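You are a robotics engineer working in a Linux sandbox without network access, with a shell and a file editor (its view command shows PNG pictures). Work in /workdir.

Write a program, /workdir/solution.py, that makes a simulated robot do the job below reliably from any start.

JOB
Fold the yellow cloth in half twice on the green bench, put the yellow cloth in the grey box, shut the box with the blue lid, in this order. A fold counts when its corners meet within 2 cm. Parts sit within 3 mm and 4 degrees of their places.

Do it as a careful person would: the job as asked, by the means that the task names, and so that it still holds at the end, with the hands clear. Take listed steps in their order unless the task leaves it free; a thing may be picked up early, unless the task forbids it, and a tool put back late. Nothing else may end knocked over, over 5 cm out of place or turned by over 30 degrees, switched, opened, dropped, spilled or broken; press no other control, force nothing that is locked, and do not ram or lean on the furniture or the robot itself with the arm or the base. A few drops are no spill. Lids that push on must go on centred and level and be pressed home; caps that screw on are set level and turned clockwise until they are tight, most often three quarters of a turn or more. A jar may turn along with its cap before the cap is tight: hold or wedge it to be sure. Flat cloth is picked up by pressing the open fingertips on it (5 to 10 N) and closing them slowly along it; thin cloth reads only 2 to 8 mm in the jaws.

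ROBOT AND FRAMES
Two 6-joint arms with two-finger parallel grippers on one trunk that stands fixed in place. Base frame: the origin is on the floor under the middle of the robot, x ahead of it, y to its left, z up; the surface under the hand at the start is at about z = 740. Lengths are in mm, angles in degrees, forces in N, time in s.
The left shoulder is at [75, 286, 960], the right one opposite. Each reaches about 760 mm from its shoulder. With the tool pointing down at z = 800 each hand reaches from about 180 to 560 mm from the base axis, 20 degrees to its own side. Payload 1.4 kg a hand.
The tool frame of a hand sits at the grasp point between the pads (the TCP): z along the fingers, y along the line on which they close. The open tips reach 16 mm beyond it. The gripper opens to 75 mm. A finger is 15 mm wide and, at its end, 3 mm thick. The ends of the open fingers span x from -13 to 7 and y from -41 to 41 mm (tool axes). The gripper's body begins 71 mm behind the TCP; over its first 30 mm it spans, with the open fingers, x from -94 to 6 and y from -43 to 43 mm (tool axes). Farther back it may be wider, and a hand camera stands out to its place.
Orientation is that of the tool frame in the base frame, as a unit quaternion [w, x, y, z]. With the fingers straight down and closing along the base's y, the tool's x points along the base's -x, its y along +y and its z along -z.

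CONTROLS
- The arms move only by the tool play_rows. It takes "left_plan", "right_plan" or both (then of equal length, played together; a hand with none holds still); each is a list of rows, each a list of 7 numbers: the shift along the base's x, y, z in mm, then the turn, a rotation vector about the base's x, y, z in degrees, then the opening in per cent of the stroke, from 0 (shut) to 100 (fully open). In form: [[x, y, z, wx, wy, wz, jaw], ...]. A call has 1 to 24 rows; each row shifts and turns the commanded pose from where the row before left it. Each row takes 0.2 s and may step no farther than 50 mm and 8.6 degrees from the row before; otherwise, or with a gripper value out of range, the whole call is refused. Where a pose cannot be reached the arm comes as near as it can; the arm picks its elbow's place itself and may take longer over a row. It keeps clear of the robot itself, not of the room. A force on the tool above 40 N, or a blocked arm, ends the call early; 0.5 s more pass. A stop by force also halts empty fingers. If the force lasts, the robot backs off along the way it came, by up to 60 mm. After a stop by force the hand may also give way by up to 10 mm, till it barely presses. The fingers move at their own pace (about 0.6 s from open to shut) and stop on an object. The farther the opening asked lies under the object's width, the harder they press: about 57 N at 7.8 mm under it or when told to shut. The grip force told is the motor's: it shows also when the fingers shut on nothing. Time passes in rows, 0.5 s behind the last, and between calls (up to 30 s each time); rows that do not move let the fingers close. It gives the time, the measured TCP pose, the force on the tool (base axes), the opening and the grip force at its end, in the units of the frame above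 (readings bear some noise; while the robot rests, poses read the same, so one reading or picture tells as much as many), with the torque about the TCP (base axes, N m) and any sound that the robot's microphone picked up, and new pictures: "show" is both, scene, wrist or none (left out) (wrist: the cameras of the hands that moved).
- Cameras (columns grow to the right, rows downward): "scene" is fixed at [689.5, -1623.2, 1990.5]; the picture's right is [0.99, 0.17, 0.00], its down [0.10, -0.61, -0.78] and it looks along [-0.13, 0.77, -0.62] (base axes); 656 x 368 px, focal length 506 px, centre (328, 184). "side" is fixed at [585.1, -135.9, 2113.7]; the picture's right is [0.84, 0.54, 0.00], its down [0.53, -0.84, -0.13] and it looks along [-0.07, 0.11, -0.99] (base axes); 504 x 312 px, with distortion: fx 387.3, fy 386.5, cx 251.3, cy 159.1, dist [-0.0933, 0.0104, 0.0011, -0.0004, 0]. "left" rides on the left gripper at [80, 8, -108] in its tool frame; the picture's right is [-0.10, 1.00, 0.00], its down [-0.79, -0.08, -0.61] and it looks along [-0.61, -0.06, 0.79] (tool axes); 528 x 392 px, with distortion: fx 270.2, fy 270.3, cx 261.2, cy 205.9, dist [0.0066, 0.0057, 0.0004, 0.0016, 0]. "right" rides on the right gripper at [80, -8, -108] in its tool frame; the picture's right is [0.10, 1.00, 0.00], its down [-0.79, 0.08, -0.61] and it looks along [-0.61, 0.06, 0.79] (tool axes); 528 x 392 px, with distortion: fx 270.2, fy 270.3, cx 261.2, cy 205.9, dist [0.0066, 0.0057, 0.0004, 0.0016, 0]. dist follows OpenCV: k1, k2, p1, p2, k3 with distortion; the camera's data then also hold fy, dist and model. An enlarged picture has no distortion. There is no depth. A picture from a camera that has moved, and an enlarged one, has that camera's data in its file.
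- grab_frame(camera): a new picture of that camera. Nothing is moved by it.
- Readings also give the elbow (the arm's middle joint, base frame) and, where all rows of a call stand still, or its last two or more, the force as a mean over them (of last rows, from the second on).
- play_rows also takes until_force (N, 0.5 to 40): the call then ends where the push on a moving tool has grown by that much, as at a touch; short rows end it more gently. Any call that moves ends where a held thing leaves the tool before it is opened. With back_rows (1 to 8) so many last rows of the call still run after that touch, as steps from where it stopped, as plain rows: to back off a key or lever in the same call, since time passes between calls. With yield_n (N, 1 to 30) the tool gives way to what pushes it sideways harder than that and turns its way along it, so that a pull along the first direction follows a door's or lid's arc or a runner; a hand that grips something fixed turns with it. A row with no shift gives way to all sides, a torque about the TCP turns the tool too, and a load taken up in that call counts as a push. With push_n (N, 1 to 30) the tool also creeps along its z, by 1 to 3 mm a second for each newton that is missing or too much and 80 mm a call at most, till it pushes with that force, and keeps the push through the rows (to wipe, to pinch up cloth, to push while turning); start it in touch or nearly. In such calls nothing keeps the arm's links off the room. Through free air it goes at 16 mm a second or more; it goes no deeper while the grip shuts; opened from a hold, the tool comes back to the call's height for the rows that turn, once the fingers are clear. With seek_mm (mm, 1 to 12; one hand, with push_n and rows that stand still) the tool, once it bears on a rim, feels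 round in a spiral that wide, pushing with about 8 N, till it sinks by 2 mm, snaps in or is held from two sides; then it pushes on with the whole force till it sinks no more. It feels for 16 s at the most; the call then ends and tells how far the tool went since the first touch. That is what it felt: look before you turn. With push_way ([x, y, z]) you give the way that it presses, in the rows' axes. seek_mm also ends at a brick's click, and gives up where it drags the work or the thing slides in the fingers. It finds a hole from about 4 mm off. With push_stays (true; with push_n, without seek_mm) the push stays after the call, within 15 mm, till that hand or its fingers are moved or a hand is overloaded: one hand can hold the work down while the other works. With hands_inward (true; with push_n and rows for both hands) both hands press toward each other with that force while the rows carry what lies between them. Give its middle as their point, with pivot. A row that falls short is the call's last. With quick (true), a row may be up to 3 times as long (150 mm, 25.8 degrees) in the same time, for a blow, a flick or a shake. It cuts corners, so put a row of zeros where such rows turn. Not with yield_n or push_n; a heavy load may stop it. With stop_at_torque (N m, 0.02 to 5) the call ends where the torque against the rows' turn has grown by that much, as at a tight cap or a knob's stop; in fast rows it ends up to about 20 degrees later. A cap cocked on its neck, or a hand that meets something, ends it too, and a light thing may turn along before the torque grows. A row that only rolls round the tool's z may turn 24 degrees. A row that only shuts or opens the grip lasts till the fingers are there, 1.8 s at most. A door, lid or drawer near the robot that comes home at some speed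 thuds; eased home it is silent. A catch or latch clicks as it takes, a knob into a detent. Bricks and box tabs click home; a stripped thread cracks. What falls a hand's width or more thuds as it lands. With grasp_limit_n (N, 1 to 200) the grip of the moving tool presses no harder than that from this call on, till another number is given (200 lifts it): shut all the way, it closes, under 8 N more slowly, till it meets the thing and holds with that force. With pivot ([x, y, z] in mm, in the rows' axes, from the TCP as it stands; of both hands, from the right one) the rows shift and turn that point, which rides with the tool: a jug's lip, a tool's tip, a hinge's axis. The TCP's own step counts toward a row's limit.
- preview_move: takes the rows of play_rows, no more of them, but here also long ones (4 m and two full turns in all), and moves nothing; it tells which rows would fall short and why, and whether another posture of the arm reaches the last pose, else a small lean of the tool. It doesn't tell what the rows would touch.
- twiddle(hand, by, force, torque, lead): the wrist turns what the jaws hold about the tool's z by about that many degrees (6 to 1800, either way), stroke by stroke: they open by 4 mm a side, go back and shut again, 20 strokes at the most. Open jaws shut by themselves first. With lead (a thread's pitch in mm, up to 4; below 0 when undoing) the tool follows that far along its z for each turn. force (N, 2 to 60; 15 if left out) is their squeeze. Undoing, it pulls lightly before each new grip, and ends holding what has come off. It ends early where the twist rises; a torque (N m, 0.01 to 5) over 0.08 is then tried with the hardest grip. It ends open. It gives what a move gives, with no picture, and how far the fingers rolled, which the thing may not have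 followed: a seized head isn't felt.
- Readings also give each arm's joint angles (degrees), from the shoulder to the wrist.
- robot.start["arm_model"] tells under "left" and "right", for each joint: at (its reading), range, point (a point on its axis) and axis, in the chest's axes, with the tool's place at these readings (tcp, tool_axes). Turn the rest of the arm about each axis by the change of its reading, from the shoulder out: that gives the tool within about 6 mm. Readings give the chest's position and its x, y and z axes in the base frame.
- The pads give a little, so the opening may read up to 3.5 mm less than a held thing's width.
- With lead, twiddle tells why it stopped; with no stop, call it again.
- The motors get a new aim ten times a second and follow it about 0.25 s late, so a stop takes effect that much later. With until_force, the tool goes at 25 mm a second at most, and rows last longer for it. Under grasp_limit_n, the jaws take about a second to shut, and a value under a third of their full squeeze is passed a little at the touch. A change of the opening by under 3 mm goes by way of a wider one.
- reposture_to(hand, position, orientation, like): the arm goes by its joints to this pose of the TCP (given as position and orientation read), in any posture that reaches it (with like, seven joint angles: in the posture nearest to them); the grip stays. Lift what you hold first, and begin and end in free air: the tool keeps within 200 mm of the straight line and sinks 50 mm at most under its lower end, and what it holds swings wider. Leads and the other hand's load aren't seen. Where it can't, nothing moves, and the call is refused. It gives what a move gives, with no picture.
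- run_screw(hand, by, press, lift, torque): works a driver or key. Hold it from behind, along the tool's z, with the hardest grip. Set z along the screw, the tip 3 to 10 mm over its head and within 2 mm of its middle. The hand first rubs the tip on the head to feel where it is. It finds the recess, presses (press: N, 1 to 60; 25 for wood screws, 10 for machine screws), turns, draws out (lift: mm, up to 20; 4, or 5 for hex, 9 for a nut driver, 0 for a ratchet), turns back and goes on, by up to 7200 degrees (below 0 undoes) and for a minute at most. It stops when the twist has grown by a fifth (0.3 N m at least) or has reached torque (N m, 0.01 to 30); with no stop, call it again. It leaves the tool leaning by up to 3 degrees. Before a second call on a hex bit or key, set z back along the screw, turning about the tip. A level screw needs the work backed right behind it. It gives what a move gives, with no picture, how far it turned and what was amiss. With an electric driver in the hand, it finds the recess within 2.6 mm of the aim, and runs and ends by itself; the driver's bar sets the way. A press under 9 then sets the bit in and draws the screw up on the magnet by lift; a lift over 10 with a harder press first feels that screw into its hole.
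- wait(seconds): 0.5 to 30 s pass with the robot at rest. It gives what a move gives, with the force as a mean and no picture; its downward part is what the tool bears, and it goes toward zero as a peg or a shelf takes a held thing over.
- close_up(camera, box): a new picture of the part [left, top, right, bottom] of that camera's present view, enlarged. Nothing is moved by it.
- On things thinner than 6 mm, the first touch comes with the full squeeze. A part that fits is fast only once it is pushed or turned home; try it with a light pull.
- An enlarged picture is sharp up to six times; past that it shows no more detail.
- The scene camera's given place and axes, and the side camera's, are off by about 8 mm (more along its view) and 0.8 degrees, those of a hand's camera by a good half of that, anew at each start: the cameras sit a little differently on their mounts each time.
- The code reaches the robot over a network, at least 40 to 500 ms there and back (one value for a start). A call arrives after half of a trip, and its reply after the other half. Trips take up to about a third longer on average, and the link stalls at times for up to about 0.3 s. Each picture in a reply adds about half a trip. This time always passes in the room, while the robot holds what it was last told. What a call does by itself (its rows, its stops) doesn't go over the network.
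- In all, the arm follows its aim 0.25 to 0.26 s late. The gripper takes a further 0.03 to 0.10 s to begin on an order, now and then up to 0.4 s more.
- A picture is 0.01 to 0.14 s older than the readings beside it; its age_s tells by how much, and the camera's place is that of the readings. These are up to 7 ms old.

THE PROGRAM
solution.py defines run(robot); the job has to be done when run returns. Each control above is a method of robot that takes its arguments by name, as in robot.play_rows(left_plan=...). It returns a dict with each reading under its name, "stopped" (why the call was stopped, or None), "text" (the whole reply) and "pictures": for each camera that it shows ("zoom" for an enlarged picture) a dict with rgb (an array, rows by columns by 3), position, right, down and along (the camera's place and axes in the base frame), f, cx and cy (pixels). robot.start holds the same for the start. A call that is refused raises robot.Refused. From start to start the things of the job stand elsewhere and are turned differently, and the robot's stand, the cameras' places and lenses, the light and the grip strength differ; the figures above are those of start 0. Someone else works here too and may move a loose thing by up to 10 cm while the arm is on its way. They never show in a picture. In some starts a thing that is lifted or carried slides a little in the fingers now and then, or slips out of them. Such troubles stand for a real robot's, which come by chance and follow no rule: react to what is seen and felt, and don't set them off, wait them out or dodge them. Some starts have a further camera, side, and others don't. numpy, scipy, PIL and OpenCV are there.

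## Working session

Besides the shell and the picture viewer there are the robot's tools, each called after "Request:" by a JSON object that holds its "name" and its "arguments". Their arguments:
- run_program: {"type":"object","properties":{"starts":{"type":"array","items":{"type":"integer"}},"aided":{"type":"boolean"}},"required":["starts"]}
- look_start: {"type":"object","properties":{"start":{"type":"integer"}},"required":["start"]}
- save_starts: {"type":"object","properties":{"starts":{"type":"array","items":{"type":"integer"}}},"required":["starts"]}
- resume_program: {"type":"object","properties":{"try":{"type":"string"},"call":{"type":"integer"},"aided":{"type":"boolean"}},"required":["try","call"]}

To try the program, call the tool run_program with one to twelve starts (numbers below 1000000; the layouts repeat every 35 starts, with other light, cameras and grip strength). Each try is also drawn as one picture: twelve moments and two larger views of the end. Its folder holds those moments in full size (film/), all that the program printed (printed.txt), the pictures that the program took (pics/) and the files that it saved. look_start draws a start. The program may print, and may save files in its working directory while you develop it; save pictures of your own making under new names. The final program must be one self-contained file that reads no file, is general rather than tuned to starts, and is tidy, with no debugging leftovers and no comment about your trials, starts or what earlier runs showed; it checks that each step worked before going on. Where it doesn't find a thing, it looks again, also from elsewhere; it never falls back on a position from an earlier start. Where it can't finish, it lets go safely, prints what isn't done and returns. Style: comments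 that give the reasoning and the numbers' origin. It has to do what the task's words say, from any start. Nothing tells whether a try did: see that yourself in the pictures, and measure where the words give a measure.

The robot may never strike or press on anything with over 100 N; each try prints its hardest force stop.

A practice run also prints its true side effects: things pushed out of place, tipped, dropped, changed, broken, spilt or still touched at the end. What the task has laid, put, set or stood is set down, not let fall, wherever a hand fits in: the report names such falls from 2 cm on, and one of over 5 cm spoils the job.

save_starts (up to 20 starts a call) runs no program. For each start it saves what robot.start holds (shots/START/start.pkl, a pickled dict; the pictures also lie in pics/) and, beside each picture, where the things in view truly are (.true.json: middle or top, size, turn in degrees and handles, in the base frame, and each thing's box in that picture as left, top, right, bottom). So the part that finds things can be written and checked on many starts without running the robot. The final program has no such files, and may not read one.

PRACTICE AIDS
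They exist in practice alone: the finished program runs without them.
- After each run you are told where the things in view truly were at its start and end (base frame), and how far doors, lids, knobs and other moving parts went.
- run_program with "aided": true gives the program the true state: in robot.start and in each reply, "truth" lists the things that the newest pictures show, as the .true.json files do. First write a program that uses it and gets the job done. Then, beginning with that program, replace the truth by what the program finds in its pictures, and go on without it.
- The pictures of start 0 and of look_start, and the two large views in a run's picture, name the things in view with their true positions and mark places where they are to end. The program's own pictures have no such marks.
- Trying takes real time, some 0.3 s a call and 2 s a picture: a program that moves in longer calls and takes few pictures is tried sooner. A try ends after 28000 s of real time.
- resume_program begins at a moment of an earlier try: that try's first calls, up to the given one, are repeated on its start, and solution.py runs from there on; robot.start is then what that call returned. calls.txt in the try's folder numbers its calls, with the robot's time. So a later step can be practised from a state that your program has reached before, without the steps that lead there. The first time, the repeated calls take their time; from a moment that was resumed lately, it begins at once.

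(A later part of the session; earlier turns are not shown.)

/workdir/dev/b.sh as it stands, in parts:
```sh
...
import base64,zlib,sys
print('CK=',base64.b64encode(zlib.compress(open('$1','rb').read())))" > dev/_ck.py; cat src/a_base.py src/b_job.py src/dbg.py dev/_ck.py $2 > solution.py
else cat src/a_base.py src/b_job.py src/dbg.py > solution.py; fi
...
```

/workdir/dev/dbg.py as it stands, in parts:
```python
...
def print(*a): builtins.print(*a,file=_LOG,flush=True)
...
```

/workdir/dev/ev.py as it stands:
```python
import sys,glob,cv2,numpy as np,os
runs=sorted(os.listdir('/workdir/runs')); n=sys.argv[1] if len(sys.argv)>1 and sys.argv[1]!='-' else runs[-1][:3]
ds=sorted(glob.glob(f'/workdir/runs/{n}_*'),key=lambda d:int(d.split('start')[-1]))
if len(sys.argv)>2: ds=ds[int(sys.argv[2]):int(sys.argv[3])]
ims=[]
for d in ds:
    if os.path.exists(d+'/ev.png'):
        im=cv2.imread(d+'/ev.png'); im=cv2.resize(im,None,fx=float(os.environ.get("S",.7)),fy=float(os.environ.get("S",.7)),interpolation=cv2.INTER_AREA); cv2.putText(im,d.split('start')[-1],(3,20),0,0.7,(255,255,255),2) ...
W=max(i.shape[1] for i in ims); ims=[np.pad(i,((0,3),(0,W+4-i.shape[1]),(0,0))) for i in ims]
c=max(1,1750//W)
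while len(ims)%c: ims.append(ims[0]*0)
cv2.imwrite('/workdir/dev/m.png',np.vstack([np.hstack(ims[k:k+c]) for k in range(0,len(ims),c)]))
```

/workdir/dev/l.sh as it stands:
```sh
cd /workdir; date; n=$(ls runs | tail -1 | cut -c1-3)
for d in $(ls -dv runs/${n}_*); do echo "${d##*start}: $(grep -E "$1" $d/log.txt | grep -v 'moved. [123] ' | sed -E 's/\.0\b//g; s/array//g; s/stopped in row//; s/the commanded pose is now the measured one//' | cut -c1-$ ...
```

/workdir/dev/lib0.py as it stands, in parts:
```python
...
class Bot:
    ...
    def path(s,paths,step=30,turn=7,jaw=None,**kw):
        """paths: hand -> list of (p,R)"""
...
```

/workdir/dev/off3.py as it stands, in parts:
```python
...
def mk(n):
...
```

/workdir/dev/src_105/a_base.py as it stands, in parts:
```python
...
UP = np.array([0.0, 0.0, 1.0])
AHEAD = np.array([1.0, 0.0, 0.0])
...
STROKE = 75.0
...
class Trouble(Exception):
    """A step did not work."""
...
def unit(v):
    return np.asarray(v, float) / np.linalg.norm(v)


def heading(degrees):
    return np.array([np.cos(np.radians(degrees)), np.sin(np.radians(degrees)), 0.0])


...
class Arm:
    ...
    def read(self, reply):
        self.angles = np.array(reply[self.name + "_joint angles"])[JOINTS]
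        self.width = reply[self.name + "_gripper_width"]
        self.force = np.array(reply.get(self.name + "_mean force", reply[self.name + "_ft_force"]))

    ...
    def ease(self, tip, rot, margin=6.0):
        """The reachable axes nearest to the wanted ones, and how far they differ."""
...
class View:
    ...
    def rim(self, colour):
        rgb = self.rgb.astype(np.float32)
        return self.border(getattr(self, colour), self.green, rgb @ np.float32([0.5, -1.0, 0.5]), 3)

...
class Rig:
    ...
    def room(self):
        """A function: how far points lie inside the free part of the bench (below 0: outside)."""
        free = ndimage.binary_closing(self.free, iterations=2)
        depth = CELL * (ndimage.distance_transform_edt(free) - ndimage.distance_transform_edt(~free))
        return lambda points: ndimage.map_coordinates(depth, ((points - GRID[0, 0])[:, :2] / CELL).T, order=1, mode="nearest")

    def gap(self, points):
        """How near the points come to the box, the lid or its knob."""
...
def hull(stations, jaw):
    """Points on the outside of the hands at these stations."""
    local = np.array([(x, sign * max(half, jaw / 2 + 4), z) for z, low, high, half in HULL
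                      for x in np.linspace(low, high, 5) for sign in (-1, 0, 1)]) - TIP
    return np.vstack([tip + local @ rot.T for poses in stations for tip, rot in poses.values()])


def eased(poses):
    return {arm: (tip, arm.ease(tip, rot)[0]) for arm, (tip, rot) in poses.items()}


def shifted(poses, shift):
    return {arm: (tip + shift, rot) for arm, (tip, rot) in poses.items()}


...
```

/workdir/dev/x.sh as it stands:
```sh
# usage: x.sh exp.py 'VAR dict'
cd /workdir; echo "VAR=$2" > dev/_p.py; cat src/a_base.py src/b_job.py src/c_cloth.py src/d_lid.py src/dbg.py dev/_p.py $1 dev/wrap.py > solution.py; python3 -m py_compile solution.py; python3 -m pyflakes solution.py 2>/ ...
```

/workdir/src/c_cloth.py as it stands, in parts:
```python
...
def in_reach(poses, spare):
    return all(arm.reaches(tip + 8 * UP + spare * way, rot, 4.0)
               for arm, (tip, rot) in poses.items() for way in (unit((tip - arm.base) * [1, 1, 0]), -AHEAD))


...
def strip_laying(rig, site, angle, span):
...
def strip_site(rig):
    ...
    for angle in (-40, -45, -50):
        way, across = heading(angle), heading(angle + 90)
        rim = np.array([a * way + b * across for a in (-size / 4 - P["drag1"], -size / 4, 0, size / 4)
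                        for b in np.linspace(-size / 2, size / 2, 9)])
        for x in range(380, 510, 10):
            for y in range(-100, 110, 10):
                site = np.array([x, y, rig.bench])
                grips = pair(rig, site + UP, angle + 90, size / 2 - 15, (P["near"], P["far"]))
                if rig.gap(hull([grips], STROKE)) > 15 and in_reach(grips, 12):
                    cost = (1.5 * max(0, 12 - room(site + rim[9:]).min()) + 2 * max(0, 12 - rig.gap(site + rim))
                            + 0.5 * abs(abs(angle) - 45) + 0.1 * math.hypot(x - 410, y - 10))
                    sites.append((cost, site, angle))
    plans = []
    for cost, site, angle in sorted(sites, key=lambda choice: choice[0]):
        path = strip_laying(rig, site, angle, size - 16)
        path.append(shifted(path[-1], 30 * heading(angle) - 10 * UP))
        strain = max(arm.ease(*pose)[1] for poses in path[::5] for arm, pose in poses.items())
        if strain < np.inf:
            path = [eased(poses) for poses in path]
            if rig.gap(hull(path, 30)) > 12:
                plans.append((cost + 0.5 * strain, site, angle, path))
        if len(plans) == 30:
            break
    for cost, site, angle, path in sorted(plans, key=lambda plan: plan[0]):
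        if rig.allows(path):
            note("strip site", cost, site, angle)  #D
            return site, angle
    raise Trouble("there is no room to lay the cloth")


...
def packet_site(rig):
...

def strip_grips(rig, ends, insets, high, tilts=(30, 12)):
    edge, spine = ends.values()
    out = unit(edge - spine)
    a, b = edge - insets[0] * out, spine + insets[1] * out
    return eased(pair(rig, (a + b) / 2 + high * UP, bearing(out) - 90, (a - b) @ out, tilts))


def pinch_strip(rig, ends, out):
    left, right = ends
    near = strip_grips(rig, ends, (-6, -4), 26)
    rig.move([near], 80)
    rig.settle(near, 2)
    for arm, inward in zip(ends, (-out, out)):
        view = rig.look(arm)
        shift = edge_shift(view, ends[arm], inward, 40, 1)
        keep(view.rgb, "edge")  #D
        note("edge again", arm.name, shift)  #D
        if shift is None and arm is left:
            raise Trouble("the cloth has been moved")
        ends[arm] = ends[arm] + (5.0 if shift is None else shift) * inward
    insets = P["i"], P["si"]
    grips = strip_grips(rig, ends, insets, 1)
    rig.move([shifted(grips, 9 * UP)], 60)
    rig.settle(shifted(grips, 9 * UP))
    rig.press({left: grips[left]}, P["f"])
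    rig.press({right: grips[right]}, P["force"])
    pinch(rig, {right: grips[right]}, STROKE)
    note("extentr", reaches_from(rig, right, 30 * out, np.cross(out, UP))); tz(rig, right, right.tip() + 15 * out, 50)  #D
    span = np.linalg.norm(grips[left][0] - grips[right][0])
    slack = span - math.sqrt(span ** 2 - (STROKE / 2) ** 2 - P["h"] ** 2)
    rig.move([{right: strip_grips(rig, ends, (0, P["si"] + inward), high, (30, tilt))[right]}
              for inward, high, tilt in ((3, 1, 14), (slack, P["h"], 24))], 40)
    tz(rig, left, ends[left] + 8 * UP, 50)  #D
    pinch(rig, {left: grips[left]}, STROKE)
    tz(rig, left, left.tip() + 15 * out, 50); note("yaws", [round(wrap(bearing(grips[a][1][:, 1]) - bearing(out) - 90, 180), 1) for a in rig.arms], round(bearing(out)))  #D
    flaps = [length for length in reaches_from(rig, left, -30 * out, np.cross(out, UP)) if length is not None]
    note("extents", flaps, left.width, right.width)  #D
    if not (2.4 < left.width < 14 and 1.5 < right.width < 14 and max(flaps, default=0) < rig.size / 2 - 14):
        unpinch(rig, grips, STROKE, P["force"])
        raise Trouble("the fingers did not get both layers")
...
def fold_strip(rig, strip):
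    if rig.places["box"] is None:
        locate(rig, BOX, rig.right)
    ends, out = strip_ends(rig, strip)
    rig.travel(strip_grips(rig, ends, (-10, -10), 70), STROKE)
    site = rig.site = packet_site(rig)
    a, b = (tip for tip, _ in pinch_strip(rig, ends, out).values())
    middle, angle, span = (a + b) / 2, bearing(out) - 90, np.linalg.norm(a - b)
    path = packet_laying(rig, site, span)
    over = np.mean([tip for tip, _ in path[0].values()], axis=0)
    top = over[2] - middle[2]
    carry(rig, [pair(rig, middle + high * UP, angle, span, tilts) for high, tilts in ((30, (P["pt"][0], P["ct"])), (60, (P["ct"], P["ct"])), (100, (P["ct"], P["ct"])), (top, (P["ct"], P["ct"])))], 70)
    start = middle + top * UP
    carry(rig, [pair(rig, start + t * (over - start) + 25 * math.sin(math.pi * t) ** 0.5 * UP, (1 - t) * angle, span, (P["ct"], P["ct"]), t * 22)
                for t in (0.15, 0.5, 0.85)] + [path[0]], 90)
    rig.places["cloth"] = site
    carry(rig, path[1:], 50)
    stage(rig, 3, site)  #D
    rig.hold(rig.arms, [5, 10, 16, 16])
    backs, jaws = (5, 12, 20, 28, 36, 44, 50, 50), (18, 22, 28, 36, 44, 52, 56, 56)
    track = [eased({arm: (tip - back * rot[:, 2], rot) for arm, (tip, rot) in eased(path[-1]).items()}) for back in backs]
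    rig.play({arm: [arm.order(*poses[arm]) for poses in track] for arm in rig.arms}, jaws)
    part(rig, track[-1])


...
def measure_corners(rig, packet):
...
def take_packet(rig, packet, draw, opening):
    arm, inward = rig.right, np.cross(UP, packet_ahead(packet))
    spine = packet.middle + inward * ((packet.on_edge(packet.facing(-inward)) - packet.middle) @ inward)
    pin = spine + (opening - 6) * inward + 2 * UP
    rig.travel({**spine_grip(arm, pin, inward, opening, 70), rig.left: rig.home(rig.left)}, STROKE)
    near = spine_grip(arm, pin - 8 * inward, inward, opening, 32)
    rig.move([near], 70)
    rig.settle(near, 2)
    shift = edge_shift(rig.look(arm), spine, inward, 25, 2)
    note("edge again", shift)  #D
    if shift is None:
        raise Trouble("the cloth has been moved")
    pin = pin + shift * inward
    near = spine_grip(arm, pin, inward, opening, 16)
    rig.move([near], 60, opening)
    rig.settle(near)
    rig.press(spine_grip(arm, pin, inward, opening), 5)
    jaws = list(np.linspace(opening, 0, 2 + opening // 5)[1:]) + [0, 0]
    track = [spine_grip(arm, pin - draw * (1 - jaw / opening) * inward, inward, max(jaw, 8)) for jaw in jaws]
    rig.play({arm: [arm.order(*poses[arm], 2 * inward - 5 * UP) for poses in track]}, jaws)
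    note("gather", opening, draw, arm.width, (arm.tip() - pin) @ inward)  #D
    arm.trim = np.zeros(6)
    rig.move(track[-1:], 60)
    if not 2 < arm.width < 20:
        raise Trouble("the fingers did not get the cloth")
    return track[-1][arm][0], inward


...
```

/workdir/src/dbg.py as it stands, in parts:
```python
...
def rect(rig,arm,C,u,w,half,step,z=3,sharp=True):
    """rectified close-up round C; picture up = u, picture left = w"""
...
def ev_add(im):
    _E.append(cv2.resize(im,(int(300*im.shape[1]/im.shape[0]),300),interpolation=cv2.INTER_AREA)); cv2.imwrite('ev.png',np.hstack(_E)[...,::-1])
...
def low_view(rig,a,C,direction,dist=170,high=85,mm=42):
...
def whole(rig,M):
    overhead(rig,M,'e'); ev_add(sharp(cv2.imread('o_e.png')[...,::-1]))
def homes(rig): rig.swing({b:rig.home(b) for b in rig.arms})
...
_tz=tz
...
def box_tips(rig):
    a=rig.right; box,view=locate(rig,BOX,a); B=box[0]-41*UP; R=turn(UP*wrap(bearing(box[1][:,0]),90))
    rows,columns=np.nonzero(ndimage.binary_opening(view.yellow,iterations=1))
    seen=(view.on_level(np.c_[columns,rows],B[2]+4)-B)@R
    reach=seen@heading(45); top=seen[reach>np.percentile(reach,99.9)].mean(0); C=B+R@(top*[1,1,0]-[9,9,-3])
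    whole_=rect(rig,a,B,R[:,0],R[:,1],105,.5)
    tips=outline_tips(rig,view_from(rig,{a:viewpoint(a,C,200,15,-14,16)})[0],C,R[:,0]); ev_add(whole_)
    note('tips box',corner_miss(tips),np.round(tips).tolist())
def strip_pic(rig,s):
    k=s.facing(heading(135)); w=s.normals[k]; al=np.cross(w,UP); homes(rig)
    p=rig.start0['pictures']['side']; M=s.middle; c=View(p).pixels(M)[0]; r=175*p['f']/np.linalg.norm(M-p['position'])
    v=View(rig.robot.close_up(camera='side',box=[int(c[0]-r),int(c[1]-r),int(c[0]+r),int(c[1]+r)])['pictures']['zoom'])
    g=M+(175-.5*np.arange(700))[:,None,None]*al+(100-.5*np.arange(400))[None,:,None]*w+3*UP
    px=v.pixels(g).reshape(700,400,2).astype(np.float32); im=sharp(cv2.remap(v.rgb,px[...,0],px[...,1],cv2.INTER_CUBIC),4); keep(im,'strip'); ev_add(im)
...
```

```bash
cd /workdir && python3 dev/off3.py 31 0; python3 dev/off3.py 31 60 | tail -34; grep -h "moved.*blue lid" runs/0[789]*/log.txt runs/10*/log.txt | awk '$2>3{print $2,$3}' | sort -k2 -n | awk '{printf "%s/%s ", $1,$2}' | cut -c1-1500
```

```text
{'cloth': None, 'box': (array([ 450., -320.,  785.]), array([[ 0.,  1.,  0.],
       [-1.,  0.,  0.],
       [ 0.,  0.,  1.]])), 'lid': (array([512., 299., 749.]), array([[-0.6, -0.8,  0. ],
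       [ 0.8, -0.6,  0. ],
       [ 0. ,  0. ,  1. ]]))}
-35
380     r        r        r        r        r        r        r        r        r        r        r    
400     r        r        r        r     inf/ -4  inf/ 11  inf/ 28  inf/ 18  inf/ 12     r        r    
420     r        r        r        r        r      35/ 11  inf/ 28  inf/ 23     r        r        r    
440     r        r        r        r        r      28/ 11     r        r        r        r        r    
460     r        r        r        r        r        r        r        r        r        r        r    
480     r        r        r        r        r        r        r        r        r        r        r    
500     r        r        r        r        r        r        r        r        r        r       gr    
-40
380     r        r        r        r        r        r        r        r        r        r        r    
400     r        r     inf/-35  inf/-17  inf/ -3  inf/ 12  inf/ 30  inf/ 25  inf/ 15  inf/ 12     r    
420     r        r        r     inf/-17  inf/ -3  inf/ 12  inf/ 30  inf/ 28     r        r        r    
440     r        r        r      35/-17   30/ -3   30/ 12   30/ 30     r        r        r        r    
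460     r        r        r        r      35/ -3     r        r        r        r        r        r    
480     r        r        r        r        r        r        r        r        r        r        r    
500     r        r        r        r        r        r        r        r        r        r       gr    
-45
380  inf/-22  inf/-22  inf/-22  inf/-13  inf/  2  inf/ 20  inf/ 38  inf/ 34  inf/ 18  inf/ 14  inf/ 10 
400  inf/-39  inf/-39  inf/-31  inf/-15  inf/ -0  inf/ 15  inf/ 33  inf/ 29  inf/ 22  inf/ 13     r    
420     r      38/-42  inf/-33  inf/-17  inf/ -0  inf/ 15  inf/ 33  inf/ 35  inf/ 26     r        r    
440     r      40/-43   40/-33   35/-17   36/ -0   41/ 15  inf/ 33     r        r        r        r    
460     r      45/-43   45/-33   40/-17   40/ -0   35/ 15     r        r        r        r        r    
480     r        r      47/-33   45/-17     r        r        r        r        r        r       gr    
500     r        r        r        r        r        r        r        r        r       gr       gr    
-50
380  inf/-11  inf/-11  inf/-11  inf/-11  inf/  7  inf/ 26  inf/ 43  inf/ 36  inf/ 25  inf/ 13  inf/ 12 
400  inf/-25  inf/-25  inf/-25  inf/-13  inf/  5  inf/ 23  inf/ 40  inf/ 37  inf/ 26  inf/ 21  inf/ 12 
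420   47/-40  inf/-40  inf/-29  inf/-15  inf/  4  inf/ 19  inf/ 35  inf/ 44  inf/ 33     r        r    
440   45/-43   45/-43   40/-30  inf/-16  inf/  4  inf/ 19  inf/ 34  inf/ 43     r        r        r    
460   50/-43   50/-43   45/-30   45/-16   40/  4   40/ 19     r        r        r        r        r    
480  inf/-43   55/-43   50/-30   45/-16   45/  4     r        r        r        r        r       gr    
500  inf/-43  inf/-43     r        r        r        r        r        r        r       gr       gr    
-55
380  inf/ -6  inf/ -6  inf/ -6  inf/ -6  inf/ 11  inf/ 31  inf/ 47  inf/ 44  inf/ 28  inf/ 21  inf/ 12 
400  inf/-11  inf/-11  inf/-11  inf/-10  inf/ 10  inf/ 29  inf/ 45  inf/ 46  inf/ 34  inf/ 24  inf/ 19 
420  inf/-29  inf/-29  inf/-25  inf/-10  inf/ 10  inf/ 27  inf/ 42  inf/ 53  inf/ 43  inf/ 31     r    
440   50/-40   45/-40  inf/-25  inf/-10  inf/  9  inf/ 25  inf/ 37  inf/ 49  inf/ 54     r        r    
460  inf/-43   50/-43   50/-25   45/-10   40/  9   40/ 25   40/ 37     r        r        r        r    
480  inf/-43  inf/-43   50/-25   50/-10   45/  9     r        r        r        r        r       gr    
500  inf/-43  inf/-43  inf/-25     r        r        r        r        r       gr       gr       gr    
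480     r        r        r        r        r        r        r        r       gr       gr       gr    
500     r        r        r        r        r        r        r       gr       gr       gr       gr    
-40
380     r        r        r        r        r        r        r        r        r        r        r    
400     r        r     inf/-35  inf/-17  inf/ -3  inf/ 12  inf/ 10  inf/  9  inf/  7  inf/  6     r    
420     r        r        r     inf/-17  inf/ -3  inf/ 12  inf/ 12  inf/ 11     r        r       gr    
440     r        r        r      35/-17   30/ -3   30/ 12   30/ 20     r        r        r       gr    
460     r        r        r        r      35/ -3     r        r        r        r       gr       gr    
480     r        r        r        r        r        r        r        r       gr       gr       gr    
500     r        r        r        r        r        r        r       gr       gr       gr       gr    
-45
380  inf/-22  inf/-22  inf/-22  inf/-13  inf/  2  inf/ 16  inf/ 12  inf/  9  inf/  7  inf/  6  inf/ -3 
400  inf/-39  inf/-39  inf/-31  inf/-15  inf/ -0  inf/ 15  inf/ 12  inf/ 11  inf/  7  inf/  7     r    
420     r      38/-42  inf/-33  inf/-17  inf/ -0  inf/ 15  inf/ 20  inf/ 11  inf/ 11     r       gr    
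440     r      40/-43   40/-33   35/-17   36/ -0   41/ 15  inf/ 22     r        r        r       gr    
460     r      45/-43   45/-33   40/-17   40/ -0   35/ 15     r        r        r       gr       gr    
480     r        r      47/-33   45/-17     r        r        r       gr       gr       gr       gr    
500     r        r        r        r        r        r       gr       gr       gr       gr       gr    
-50
380  inf/-11  inf/-11  inf/-11  inf/-11  inf/  7  inf/ 25  inf/ 12  inf/ 12  inf/  8  inf/  7  inf/  3 
400  inf/-25  inf/-25  inf/-25  inf/-13  inf/  5  inf/ 23  inf/ 20  inf/ 11  inf/ 11  inf/  5  inf/  7 
420   47/-40  inf/-40  inf/-29  inf/-15  inf/  4  inf/ 19  inf/ 22  inf/ 18  inf/  9     r        r    
440   45/-43   45/-43   40/-30  inf/-16  inf/  4  inf/ 19  inf/ 30  inf/ 21     r       gr       gr    
460   50/-43   50/-43   45/-30   45/-16   40/  4   40/ 19     r        r       gr       gr       gr    
480  inf/-43   55/-43   50/-30   45/-16   45/  4     r        r       gr       gr       gr       gr    
500  inf/-43  inf/-43     r        r        r        r       gr       gr       gr       gr       gr    
-55
380  inf/ -6  inf/ -6  inf/ -6  inf/ -6  inf/ 11  inf/ 27  inf/ 20  inf/ 11  inf/ 12  inf/  7  inf/  7 
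400  inf/-11  inf/-11  inf/-11  inf/-10  inf/ 10  inf/ 29  inf/ 23  inf/ 18  inf/ 11  inf/ 11  inf/  5 
420  inf/-29  inf/-29  inf/-25  inf/-10  inf/ 10  inf/ 27  inf/ 30  inf/ 21  inf/ 15  inf/  9    gr    
440   50/-40   45/-40  inf/-25  inf/-10  inf/  9  inf/ 25  inf/ 37  inf/ 28  inf/ 20    gr       gr    
460  inf/-43   50/-43   50/-25   45/-10   40/  9   40/ 25   40/ 37     r       gr       gr       gr    
480  inf/-43  inf/-43   50/-25   50/-10   45/  9     r        r       gr       gr       gr       gr    
500  inf/-43  inf/-43  inf/-25     r        r       gr       gr       gr       gr       gr       gr    
97/147.3 95/182.2 115/194.0 116/195.3 118/199.4 119/200.9 151/294.1 153/299.2 161/306.8 163/310.5 165/312.0 151/320.4 153/325.6 174/330.4 175/334.7 181/340.2 183/341.0 185/342.7 147/344.2 186/347.3 166/348.6 167/348.6 160/350.1 193/353.4 184/374.7 178/375.9 186/376.6 178/378.6 167/379.0 187/379.9 180/380.5 191/383.3 180/383.4 169/384.0 171/386.3 183/387.0 182/393.6 184/398.4 187/401.7 198/407.5 200/409.1 201/413.3 204/415.5 198/416.6 187/418.6 200/418.9 189/421.1 201/424.0 190/426.3 202/430.0 204/432.0 208/432.1 197/435.0 205/437.5 216/439.1 209/441.4 218/443.8 220/445.5 200/451.9 202/456.3 238/475.1 240/477.0 241/481.1 215/481.7 248/487.8 233/512.0 235/514.4 236/519.8 241/525.7 245/531.6 259/554.2 261/559.4 280/590.3 282/592.7 283/596.2 
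```

```bash
cd /workdir && python3 - <<'E'
import re
s=open('src/c_cloth.py').read()
s=s.replace('''def strip_grips(rig, ends, insets, high, tilts=(30, 12)):
    edge, spine = ends.values()
    out = unit(edge - spine)
''','''def strip_tilts(ends, far=12):
    edge, spine = ends.values()
    return np.array([30, far]) + max(0.0, 151 - np.linalg.norm(edge - spine)) / 4


def strip_grips(rig, ends, insets, high, far=12):
    edge, spine = ends.values()
    out, tilts = unit(edge - spine), strip_tilts(ends, far)
''')
s=s.replace("high, (30, tilt))[right]}","high, tilt)[right]}").replace("(slack, P[\"h\"], 24))], 40)","(slack, P[\"h\"], 22))], 40)")
s=s.replace('''((30, (P["pt"][0], P["ct"])),''','''((30, strip_tilts(ends, 22)),''')
open('src/c_cloth.py','w').write(s)
open('src/dbg.py','a').write("D.update(toes=(0,0),sa=0,sb=0,slope1=0,near=33,far=15,ct=26)\n")
E
cat > dev/off4.py <<'E'
exec(open('/workdir/dev/off3.py').read().split("if __name__")[0])
note=lambda *a:None
import time
for n in range(35):
    rig,t=mk(n); t0=time.time()
    try:
        site,angle=strip_site(rig); path=strip_laying(rig,site,angle,287); path.append(shifted(path[-1], 30 * heading(angle) - 10 * UP))
        print(n,site[:2],angle,round(max(arm.ease(*pose)[1] for poses in path for arm,pose in poses.items())),round(rig.gap(hull([eased(p) for p in path],30))),packet_site(rig)[:2],round(time.time()-t0,1))
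    except Trouble as e: print(n,e)
E
python3 dev/off4.py
```

```text
0 [420.  10.] -45 25 18 [440.    5.8] 1.4
1 [420. -50.] -50 35 13 [450. -30.] 1.6
2 [420.  10.] -45 25 50 [440. -30.] 0.7
3 [420.  10.] -45 25 18 [440.    5.8] 1.3
4 [420.  10.] -45 25 18 [440.    5.8] 1.1
5 [460.   0.] -50 35 13 [460.    5.8] 2.0
6 [460. -10.] -45 35 52 [460. -30.] 0.8
7 [470. -40.] -50 45 21 [460. -30.] 1.3
8 [460. -10.] -45 35 38 [460. -30.] 1.0
9 [420.   0.] -50 30 13 [440.    5.8] 2.1
10 [420.   0.] -45 30 43 [440. -30.] 0.7
11 [420.  10.] -45 25 58 [440. -30.] 0.7
12 [420.  10.] -45 25 18 [450.    5.8] 0.9
13 [420.  10.] -45 25 18 [450.    5.8] 0.9
14 [420.  10.] -45 25 50 [440. -30.] 0.8
15 [420.  10.] -45 25 18 [450.    5.8] 1.6
16 [410. -50.] -45 30 43 [440. -30.] 0.7
17 [480. -30.] -50 45 35 [460. -30.] 0.9
18 [470. -50.] -50 45 13 [460. -30.] 1.5
19 [460. -10.] -45 35 38 [460. -30.] 1.1
20 [420.  10.] -45 25 18 [440.    5.8] 1.3
21 [420.  10.] -45 25 18 [450.    5.8] 1.9
22 [420. -10.] -45 30 38 [440. -30.] 0.6
23 [420.  10.] -45 25 50 [440. -30.] 0.8
24 [420.  10.] -45 25 18 [450.    5.8] 0.9
25 [420.  10.] -45 25 18 [450.    5.8] 0.9
26 [470. -90.] -50 50 21 [460. -30.] 0.8
27 [450.  20.] -50 35 19 [460.   55.8] 1.4
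28 [450.  20.] -50 35 19 [460.   55.8] 1.4
29 [420.  10.] -45 25 50 [440. -30.] 0.7
30 [440.  10.] -45 30 18 [450.    5.8] 2.1
31 [420.  10.] -40 25 17 [450.    5.8] 2.7
32 [420.  10.] -40 25 55 [450. -30.] 0.6
33 [420.  10.] -45 25 18 [450.    5.8] 0.9
34 [460. -10.] -45 35 38 [460. -30.] 1.1
```

```bash
cd /workdir && python3 - <<'E'
s=open('src/c_cloth.py').read()
s=s.replace('''                if rig.gap(hull([grips], STROKE)) > 15 and in_reach(grips, 12):
                    cost = (1.5 * max(0, 12 - room(site + rim[9:]).min()) + 2 * max(0, 12 - rig.gap(site + rim))
''','''                if in_reach(grips, 12):
                    cost = (1.5 * max(0, 12 - room(site + rim[9:]).min()) + 2 * max(0, 12 - rig.gap(site + rim))
                            + 20 * max(0, 15 - rig.gap(hull([grips], STROKE)))
''')
s=s.replace('''            if rig.gap(hull(path, 30)) > 12:
                plans.append((cost + 0.5 * strain, site, angle, path))
        if len(plans) == 30:
            break
''','''            gap = rig.gap(hull(path, 30))
            if gap > 0:
                plans.append((cost + 0.5 * strain + 20 * max(0, 12 - gap), site, angle, path))
        if sum(plan[0] < cost + 25 for plan in plans) >= 20:
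            break
''')
s=s.replace('''    if shift is None:
        raise Trouble("the cloth has been moved")
    pin = pin + shift * inward
''','''    pin = pin + (shift or 0.0) * inward
''')
open('src/c_cloth.py','w').write(s)
E
python3 dev/off4.py | head -10
cat > dev/e.py <<'E'
def let_go(rig): raise Done
def tz(rig,arm,C,mm):
    if arm.width<30 and arm is rig.left: _tz(rig,arm,C,mm)
def stage(rig,n,s):
    if n==1: strip_pic(rig,s)
    if n==3: ev_add(rect(rig,rig.left,s+[70,70,0],AHEAD,heading(90),50,.25))
    if n==2:
        m=measure_corners(rig,s); homes(rig); whole(rig,s.middle)
        C=max(s.corners,key=lambda p:p@[1,1,0]); low_view(rig,rig.left,C,-110,150,75,32)
    if n==4: box_tips(rig); raise Done
E
bash dev/x.sh dev/e.py "(lambda S:{1:dict(al=(-3,-13)),5:dict(al=(-6,-13)),6:dict(al=(-5,-8)),17:dict(al=(-3,-13)),18:dict(al=(-6,-13)),26:dict(al=(-5,-8)),7:dict(S,al=(-3,-13)),27:dict(S,al=(-6,-13)),31:dict(S,al=(-5,-8)),10:dict(S,al=(-3,-13)),12:dict(S,al=(-6,-13)),4:dict(S,al=(-5,-8))})(dict(sa=-20,sb=-10,slope1=15))"
```

```text
0 [420.  10.] -45 25 18 [440.    5.8] 0.8
1 [420. -50.] -50 35 13 [450. -30.] 1.5
2 [420.  10.] -45 25 50 [440. -30.] 0.5
3 [420.  10.] -45 25 18 [440.    5.8] 0.9
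4 [420.  10.] -45 25 18 [440.    5.8] 0.7
5 [460.   0.] -50 35 13 [460.    5.8] 1.6
6 [460. -10.] -45 35 52 [460. -30.] 0.5
7 [470. -40.] -50 45 21 [460. -30.] 1.0
8 [460. -10.] -45 35 38 [460. -30.] 0.7
9 [420.   0.] -50 30 13 [440.    5.8] 1.8
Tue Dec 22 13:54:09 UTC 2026
```

Request:
{"name": "run_program", "arguments": {"starts": [1,4,5,6,7,10,12,17,18,26,27,31], "aided": true}}

```text
start 1: the program ran to its end; ended at 209 s after 133 calls; force stops 0; side effects: none; picture: runs/108_start1/film.png
truly, at the start (base frame, mm): yellow cloth middle [479.0, -72.0, 741.0]; green bench top [599.0, -50.0, 740.0], turned -90.0 degrees; box top [450.0, -370.0, 744.0], turned -90.0 degrees; blue lid middle [436.0, 246.0, 758.0], turned 1.0 degrees; grey box middle [450.0, -370.0, 762.0], turned -90.0 degrees
truly, at the end (base frame, mm): yellow cloth middle [439.0, -365.0, 750.0]; green bench top [599.0, -50.0, 740.0], turned -90.0 degrees; box top [450.0, -370.0, 744.0], turned -90.0 degrees; blue lid middle [436.0, 246.0, 758.0], turned 1.0 degrees; grey box middle [450.0, -370.0, 762.0], turned -90.0 degrees

start 4: the program ran to its end; ended at 201 s after 133 calls; force stops 0; side effects: none; picture: runs/108_start4/film.png
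truly, at the start (base frame, mm): yellow cloth middle [375.0, 2.0, 741.0]; green bench top [549.0, 0.0, 740.0], turned -90.0 degrees; box top [400.0, -320.0, 744.0], turned -90.0 degrees; blue lid middle [519.0, 420.0, 758.0], turned 106.0 degrees; grey box middle [400.0, -320.0, 762.0], turned -90.0 degrees
truly, at the end (base frame, mm): yellow cloth middle [392.0, -317.0, 752.0]; green bench top [549.0, 0.0, 740.0], turned -90.0 degrees; box top [400.0, -320.0, 744.0], turned -90.0 degrees; blue lid middle [519.0, 420.0, 758.0], turned 106.0 degrees; grey box middle [400.0, -320.0, 762.0], turned -90.0 degrees

start 5: the program ran to its end; ended at 284 s after 137 calls; force stops 0; side effects: none; picture: runs/108_start5/film.png
truly, at the start (base frame, mm): yellow cloth middle [485.0, -31.0, 741.0]; green bench top [649.0, 0.0, 740.0], turned -90.0 degrees; box top [500.0, -320.0, 744.0], turned -90.0 degrees; blue lid middle [489.0, 315.0, 758.0], turned -133.0 degrees; grey box middle [500.0, -320.0, 762.0], turned -90.0 degrees
truly, at the end (base frame, mm): yellow cloth middle [492.0, -319.0, 751.0]; green bench top [649.0, 0.0, 740.0], turned -90.0 degrees; box top [500.0, -320.0, 744.0], turned -90.0 degrees; blue lid middle [489.0, 315.0, 758.0], turned -133.0 degrees; grey box middle [500.0, -320.0, 762.0], turned -90.0 degrees

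start 6: the program ran to its end; ended at 248 s after 144 calls; force stops 0; side effects: none; picture: runs/108_start6/film.png
truly, at the start (base frame, mm): yellow cloth middle [558.0, -131.0, 741.0]; green bench top [649.0, -100.0, 740.0], turned -90.0 degrees; box top [500.0, -420.0, 744.0], turned -90.0 degrees; blue lid middle [626.0, 242.0, 758.0], turned -33.0 degrees; grey box middle [500.0, -420.0, 762.0], turned -90.0 degrees
truly, at the end (base frame, mm): yellow cloth middle [487.0, -411.0, 752.0]; green bench top [649.0, -100.0, 740.0], turned -90.0 degrees; box top [500.0, -420.0, 744.0], turned -90.0 degrees; blue lid middle [626.0, 242.0, 758.0], turned -33.0 degrees; grey box middle [500.0, -420.0, 762.0], turned -90.0 degrees

start 7: the program ran to its end; ended at 242 s after 132 calls; force stops 0; side effects: none; picture: runs/108_start7/film.png
truly, at the start (base frame, mm): yellow cloth middle [515.0, -38.0, 741.0]; green bench top [649.0, -50.0, 740.0], turned -90.0 degrees; box top [500.0, -370.0, 744.0], turned -90.0 degrees; blue lid middle [479.0, 251.0, 758.0], turned -159.0 degrees; grey box middle [500.0, -370.0, 762.0], turned -90.0 degrees
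truly, at the end (base frame, mm): yellow cloth middle [489.0, -371.0, 751.0]; green bench top [649.0, -50.0, 740.0], turned -90.0 degrees; box top [500.0, -370.0, 744.0], turned -90.0 degrees; blue lid middle [479.0, 251.0, 758.0], turned -159.0 degrees; grey box middle [500.0, -370.0, 762.0], turned -90.0 degrees

start 10: the program ran to its end; ended at 241 s after 134 calls; force stops 0; side effects: none; picture: runs/108_start10/film.png
truly, at the start (base frame, mm): yellow cloth middle [380.0, -56.0, 741.0]; green bench top [549.0, -50.0, 740.0], turned -90.0 degrees; box top [400.0, -370.0, 744.0], turned -90.0 degrees; blue lid middle [454.0, 301.0, 758.0], turned 178.0 degrees; grey box middle [400.0, -370.0, 762.0], turned -90.0 degrees
truly, at the end (base frame, mm): yellow cloth middle [378.0, -367.0, 752.0]; green bench top [549.0, -50.0, 740.0], turned -90.0 degrees; box top [400.0, -370.0, 744.0], turned -90.0 degrees; blue lid middle [454.0, 301.0, 758.0], turned 178.0 degrees; grey box middle [400.0, -370.0, 762.0], turned -90.0 degrees

start 12: the program ran to its end; ended at 208 s after 133 calls; force stops 0; side effects: none; picture: runs/108_start12/film.png
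truly, at the start (base frame, mm): yellow cloth middle [458.0, -19.0, 741.0]; green bench top [599.0, 0.0, 740.0], turned -90.0 degrees; box top [450.0, -320.0, 744.0], turned -90.0 degrees; blue lid middle [472.0, 371.0, 758.0], turned 111.0 degrees; grey box middle [450.0, -320.0, 762.0], turned -90.0 degrees
truly, at the end (base frame, mm): yellow cloth middle [443.0, -312.0, 752.0]; green bench top [599.0, 0.0, 740.0], turned -90.0 degrees; box top [450.0, -320.0, 744.0], turned -90.0 degrees; blue lid middle [472.0, 371.0, 758.0], turned 111.0 degrees; grey box middle [450.0, -320.0, 762.0], turned -90.0 degrees

start 17: the program ran to its end; ended at 282 s after 134 calls; force stops 0; side effects: none; picture: runs/108_start17/film.png
truly, at the start (base frame, mm): yellow cloth middle [499.0, -89.0, 741.0]; green bench top [699.0, -50.0, 740.0], turned -90.0 degrees; box top [550.0, -370.0, 744.0], turned -90.0 degrees; blue lid middle [532.0, 323.0, 758.0], turned -155.0 degrees; grey box middle [550.0, -370.0, 762.0], turned -90.0 degrees
truly, at the end (base frame, mm): yellow cloth middle [540.0, -365.0, 751.0]; green bench top [699.0, -50.0, 740.0], turned -90.0 degrees; box top [550.0, -370.0, 744.0], turned -90.0 degrees; blue lid middle [532.0, 323.0, 758.0], turned -155.0 degrees; grey box middle [550.0, -370.0, 762.0], turned -90.0 degrees

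start 18: the program ran to its end; ended at 233 s after 141 calls; force stops 0; side effects: none; picture: runs/108_start18/film.png
truly, at the start (base frame, mm): yellow cloth middle [547.0, -85.0, 741.0]; green bench top [649.0, -50.0, 740.0], turned -90.0 degrees; box top [500.0, -370.0, 744.0], turned -90.0 degrees; blue lid middle [544.0, 221.0, 758.0], turned 85.0 degrees; grey box middle [500.0, -370.0, 762.0], turned -90.0 degrees
truly, at the end (base frame, mm): yellow cloth middle [490.0, -357.0, 750.0]; green bench top [649.0, -50.0, 740.0], turned -90.0 degrees; box top [500.0, -370.0, 744.0], turned -90.0 degrees; blue lid middle [544.0, 221.0, 758.0], turned 85.0 degrees; grey box middle [500.0, -370.0, 762.0], turned -90.0 degrees

start 26: the program ran to its end; ended at 42 s after 29 calls; force stops 0; side effects: gc cloth is still touched; picture: runs/108_start26/film.png
truly, at the start (base frame, mm): yellow cloth middle [469.0, -140.0, 741.0]; green bench top [649.0, -100.0, 740.0], turned -90.0 degrees; box top [500.0, -420.0, 744.0], turned -90.0 degrees; blue lid middle [509.0, 220.0, 758.0], turned 61.0 degrees; grey box middle [500.0, -420.0, 762.0], turned -90.0 degrees
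truly, at the end (base frame, mm): yellow cloth middle [469.0, -140.0, 741.0]; green bench top [649.0, -100.0, 740.0], turned -90.0 degrees; box top [500.0, -420.0, 744.0], turned -90.0 degrees; blue lid middle [509.0, 220.0, 758.0], turned 61.0 degrees; grey box middle [500.0, -420.0, 762.0], turned -90.0 degrees
fold: a move was cut short

start 27: the program ran to its end; ended at 36 s after 29 calls; force stops 0; side effects: gc cloth is still touched; picture: runs/108_start27/film.png
truly, at the start (base frame, mm): yellow cloth middle [583.0, 47.0, 741.0]; green bench top [699.0, 50.0, 740.0], turned -90.0 degrees; box top [550.0, -270.0, 744.0], turned -90.0 degrees; blue lid middle [559.0, 362.0, 758.0], turned 145.0 degrees; grey box middle [550.0, -270.0, 762.0], turned -90.0 degrees
truly, at the end (base frame, mm): yellow cloth middle [492.0, 44.0, 741.0]; green bench top [699.0, 50.0, 740.0], turned -90.0 degrees; box top [550.0, -270.0, 744.0], turned -90.0 degrees; blue lid middle [559.0, 362.0, 758.0], turned 145.0 degrees; grey box middle [550.0, -270.0, 762.0], turned -90.0 degrees
fold: a move was cut short

start 31: the program ran to its end; ended at 229 s after 132 calls; force stops 0; side effects: none; picture: runs/108_start31/film.png
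truly, at the start (base frame, mm): yellow cloth middle [427.0, -10.0, 741.0]; green bench top [599.0, 0.0, 740.0], turned -90.0 degrees; box top [450.0, -320.0, 744.0], turned -90.0 degrees; blue lid middle [512.0, 299.0, 758.0], turned 130.0 degrees; grey box middle [450.0, -320.0, 762.0], turned -90.0 degrees
truly, at the end (base frame, mm): yellow cloth middle [435.0, -311.0, 751.0]; green bench top [599.0, 0.0, 740.0], turned -90.0 degrees; box top [450.0, -320.0, 744.0], turned -90.0 degrees; blue lid middle [512.0, 299.0, 758.0], turned 130.0 degrees; grey box middle [450.0, -320.0, 762.0], turned -90.0 degrees
```

```bash
cd /workdir && W=80 bash dev/l.sh 'VAR|TROUBLE|^extent[rs]|^tips|^edge again|STOPPED' | sed 's/edge again/e/g' | cut -c1-560; S=.62 X=2400 python3 dev/ev.py - 0 12
```

```text
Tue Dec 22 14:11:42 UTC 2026
1: VAR {'al': (-3, -13)}|e left 0.78|e right 4.29|extentr [112, 141]|extents [125, 124] 3.7 3.3|tips -26.6 [[15, -0], [-6, 16]]|e -1.07|tips box -22.25 [[20, 10], [2, 23]]|
4: VAR {'sa': -20, 'sb': -10, 'slope1': 15, 'al': (-5, -8)}|e left 1.02|e right 4.79|extentr [109, 136]|extents [125, 121] 3.4 3.3|tips -28.79 [[14, 1], [-6, 8], [-10, 17]]|e -1.92|tips box -15.72 [[15, 13], [1, 20]]|
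5: VAR {'al': (-6, -13)}|e left 1.19|e right 4.2|extentr [109, 140]|extents [119, 123] 3.5 3.1|tips -31.37 [[18, -4], [-3, 14], [-7, 16]]|e -0.23|STOPPED 250.9 [' 10 (right hand): the held thing left the tool; '] [5.4]|tips box -19.03 [[23, -1], [15, 12], [12, 14]]|
6: VAR {'al': (-5, -8)}|e left 1.37|e right 2.55|extentr [110, 136]|extents [120, 122] 3.3 3.3|tips -25.95 [[14, 2], [-7, 17]]|e -3.55|tips box -37.59 [[15, 13], [14, 14], [-18, 32]]|
7: VAR {'sa': -20, 'sb': -10, 'slope1': 15, 'al': (-3, -13)}|e left 2.19|e right 6.52|extentr [109, 141]|extents [118, 125] 3.7 3.1|tips -29.26 [[16, -1], [-5, 13], [-8, 15]]|e 1.73|tips box -25.25 [[21, 6], [12, 16], [2, 23]]|
10: VAR {'sa': -20, 'sb': -10, 'slope1': 15, 'al': (-3, -13)}|e left 3.15|e right 5.55|extentr [110, 140]|extents [123, 116] 6.1 3.5|tips 45.31 [[9, -31], [6, 4], [-11, 10]]|e 0.36|STOPPED 212.6 [' 10 (right hand): the held thing left the tool; '] [4.5]|tips box -43.92 [[25, -16], [12, 16], [-5, 17]]|
12: VAR {'sa': -20, 'sb': -10, 'slope1': 15, 'al': (-6, -13)}|e left 0.87|e right 5.09|extentr [109, 137]|extents [124, 122] 3.5 3.6|tips -26.93 [[13, 2], [-9, 18]]|e -1.14|tips box -29.13 [[30, -5], [12, 17]]|
17: VAR {'al': (-3, -13)}|e left 3.43|e right 7.83|extentr [112, 137]|extents [117, 118] 3.7 5.1|tips -21.88 [[11, 0], [-8, 10]]|e -1.14|tips box -24.42 [[23, 3], [6, 20]]|
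18: VAR {'al': (-6, -13)}|e left 2.71|e right 4.08|extentr [110, 138]|extents [118, 122] 6.8 3.3|tips -25.93 [[24, -12], [6, 7]]|e -2.85|tips box -21.39 [[28, -5], [14, 11]]|
26: VAR {'al': (-5, -8)}|STOPPED 40.7 ["right hand short: row 1 (row 1: the arm would meet the robot's bo|STOPPED 41.8 ["right hand short: row 1 (row 1: the arm would meet the robot's bo|TROUBLE fold a move was cut short|
27: VAR {'sa': -20, 'sb': -10, 'slope1': 15, 'al': (-6, -13)}|STOPPED 35.1 ["left hand short: row 13 (row 13: the arm would meet the robot's b|STOPPED 36 ["left hand short: row 1 (row 1: the arm would meet the robot's body;|TROUBLE fold a move was cut short|
31: VAR {'sa': -20, 'sb': -10, 'slope1': 15, 'al': (-5, -8)}|e left 2.1|e right 5.24|extentr [113, 140]|extents [128, 125] 4.5 3.4|tips -30.6 [[11, 5], [11, 5], [-11, 12], [-14, 22]]|e -1.33|tips box -23.59 [[22, 7], [4, 21]]|
```

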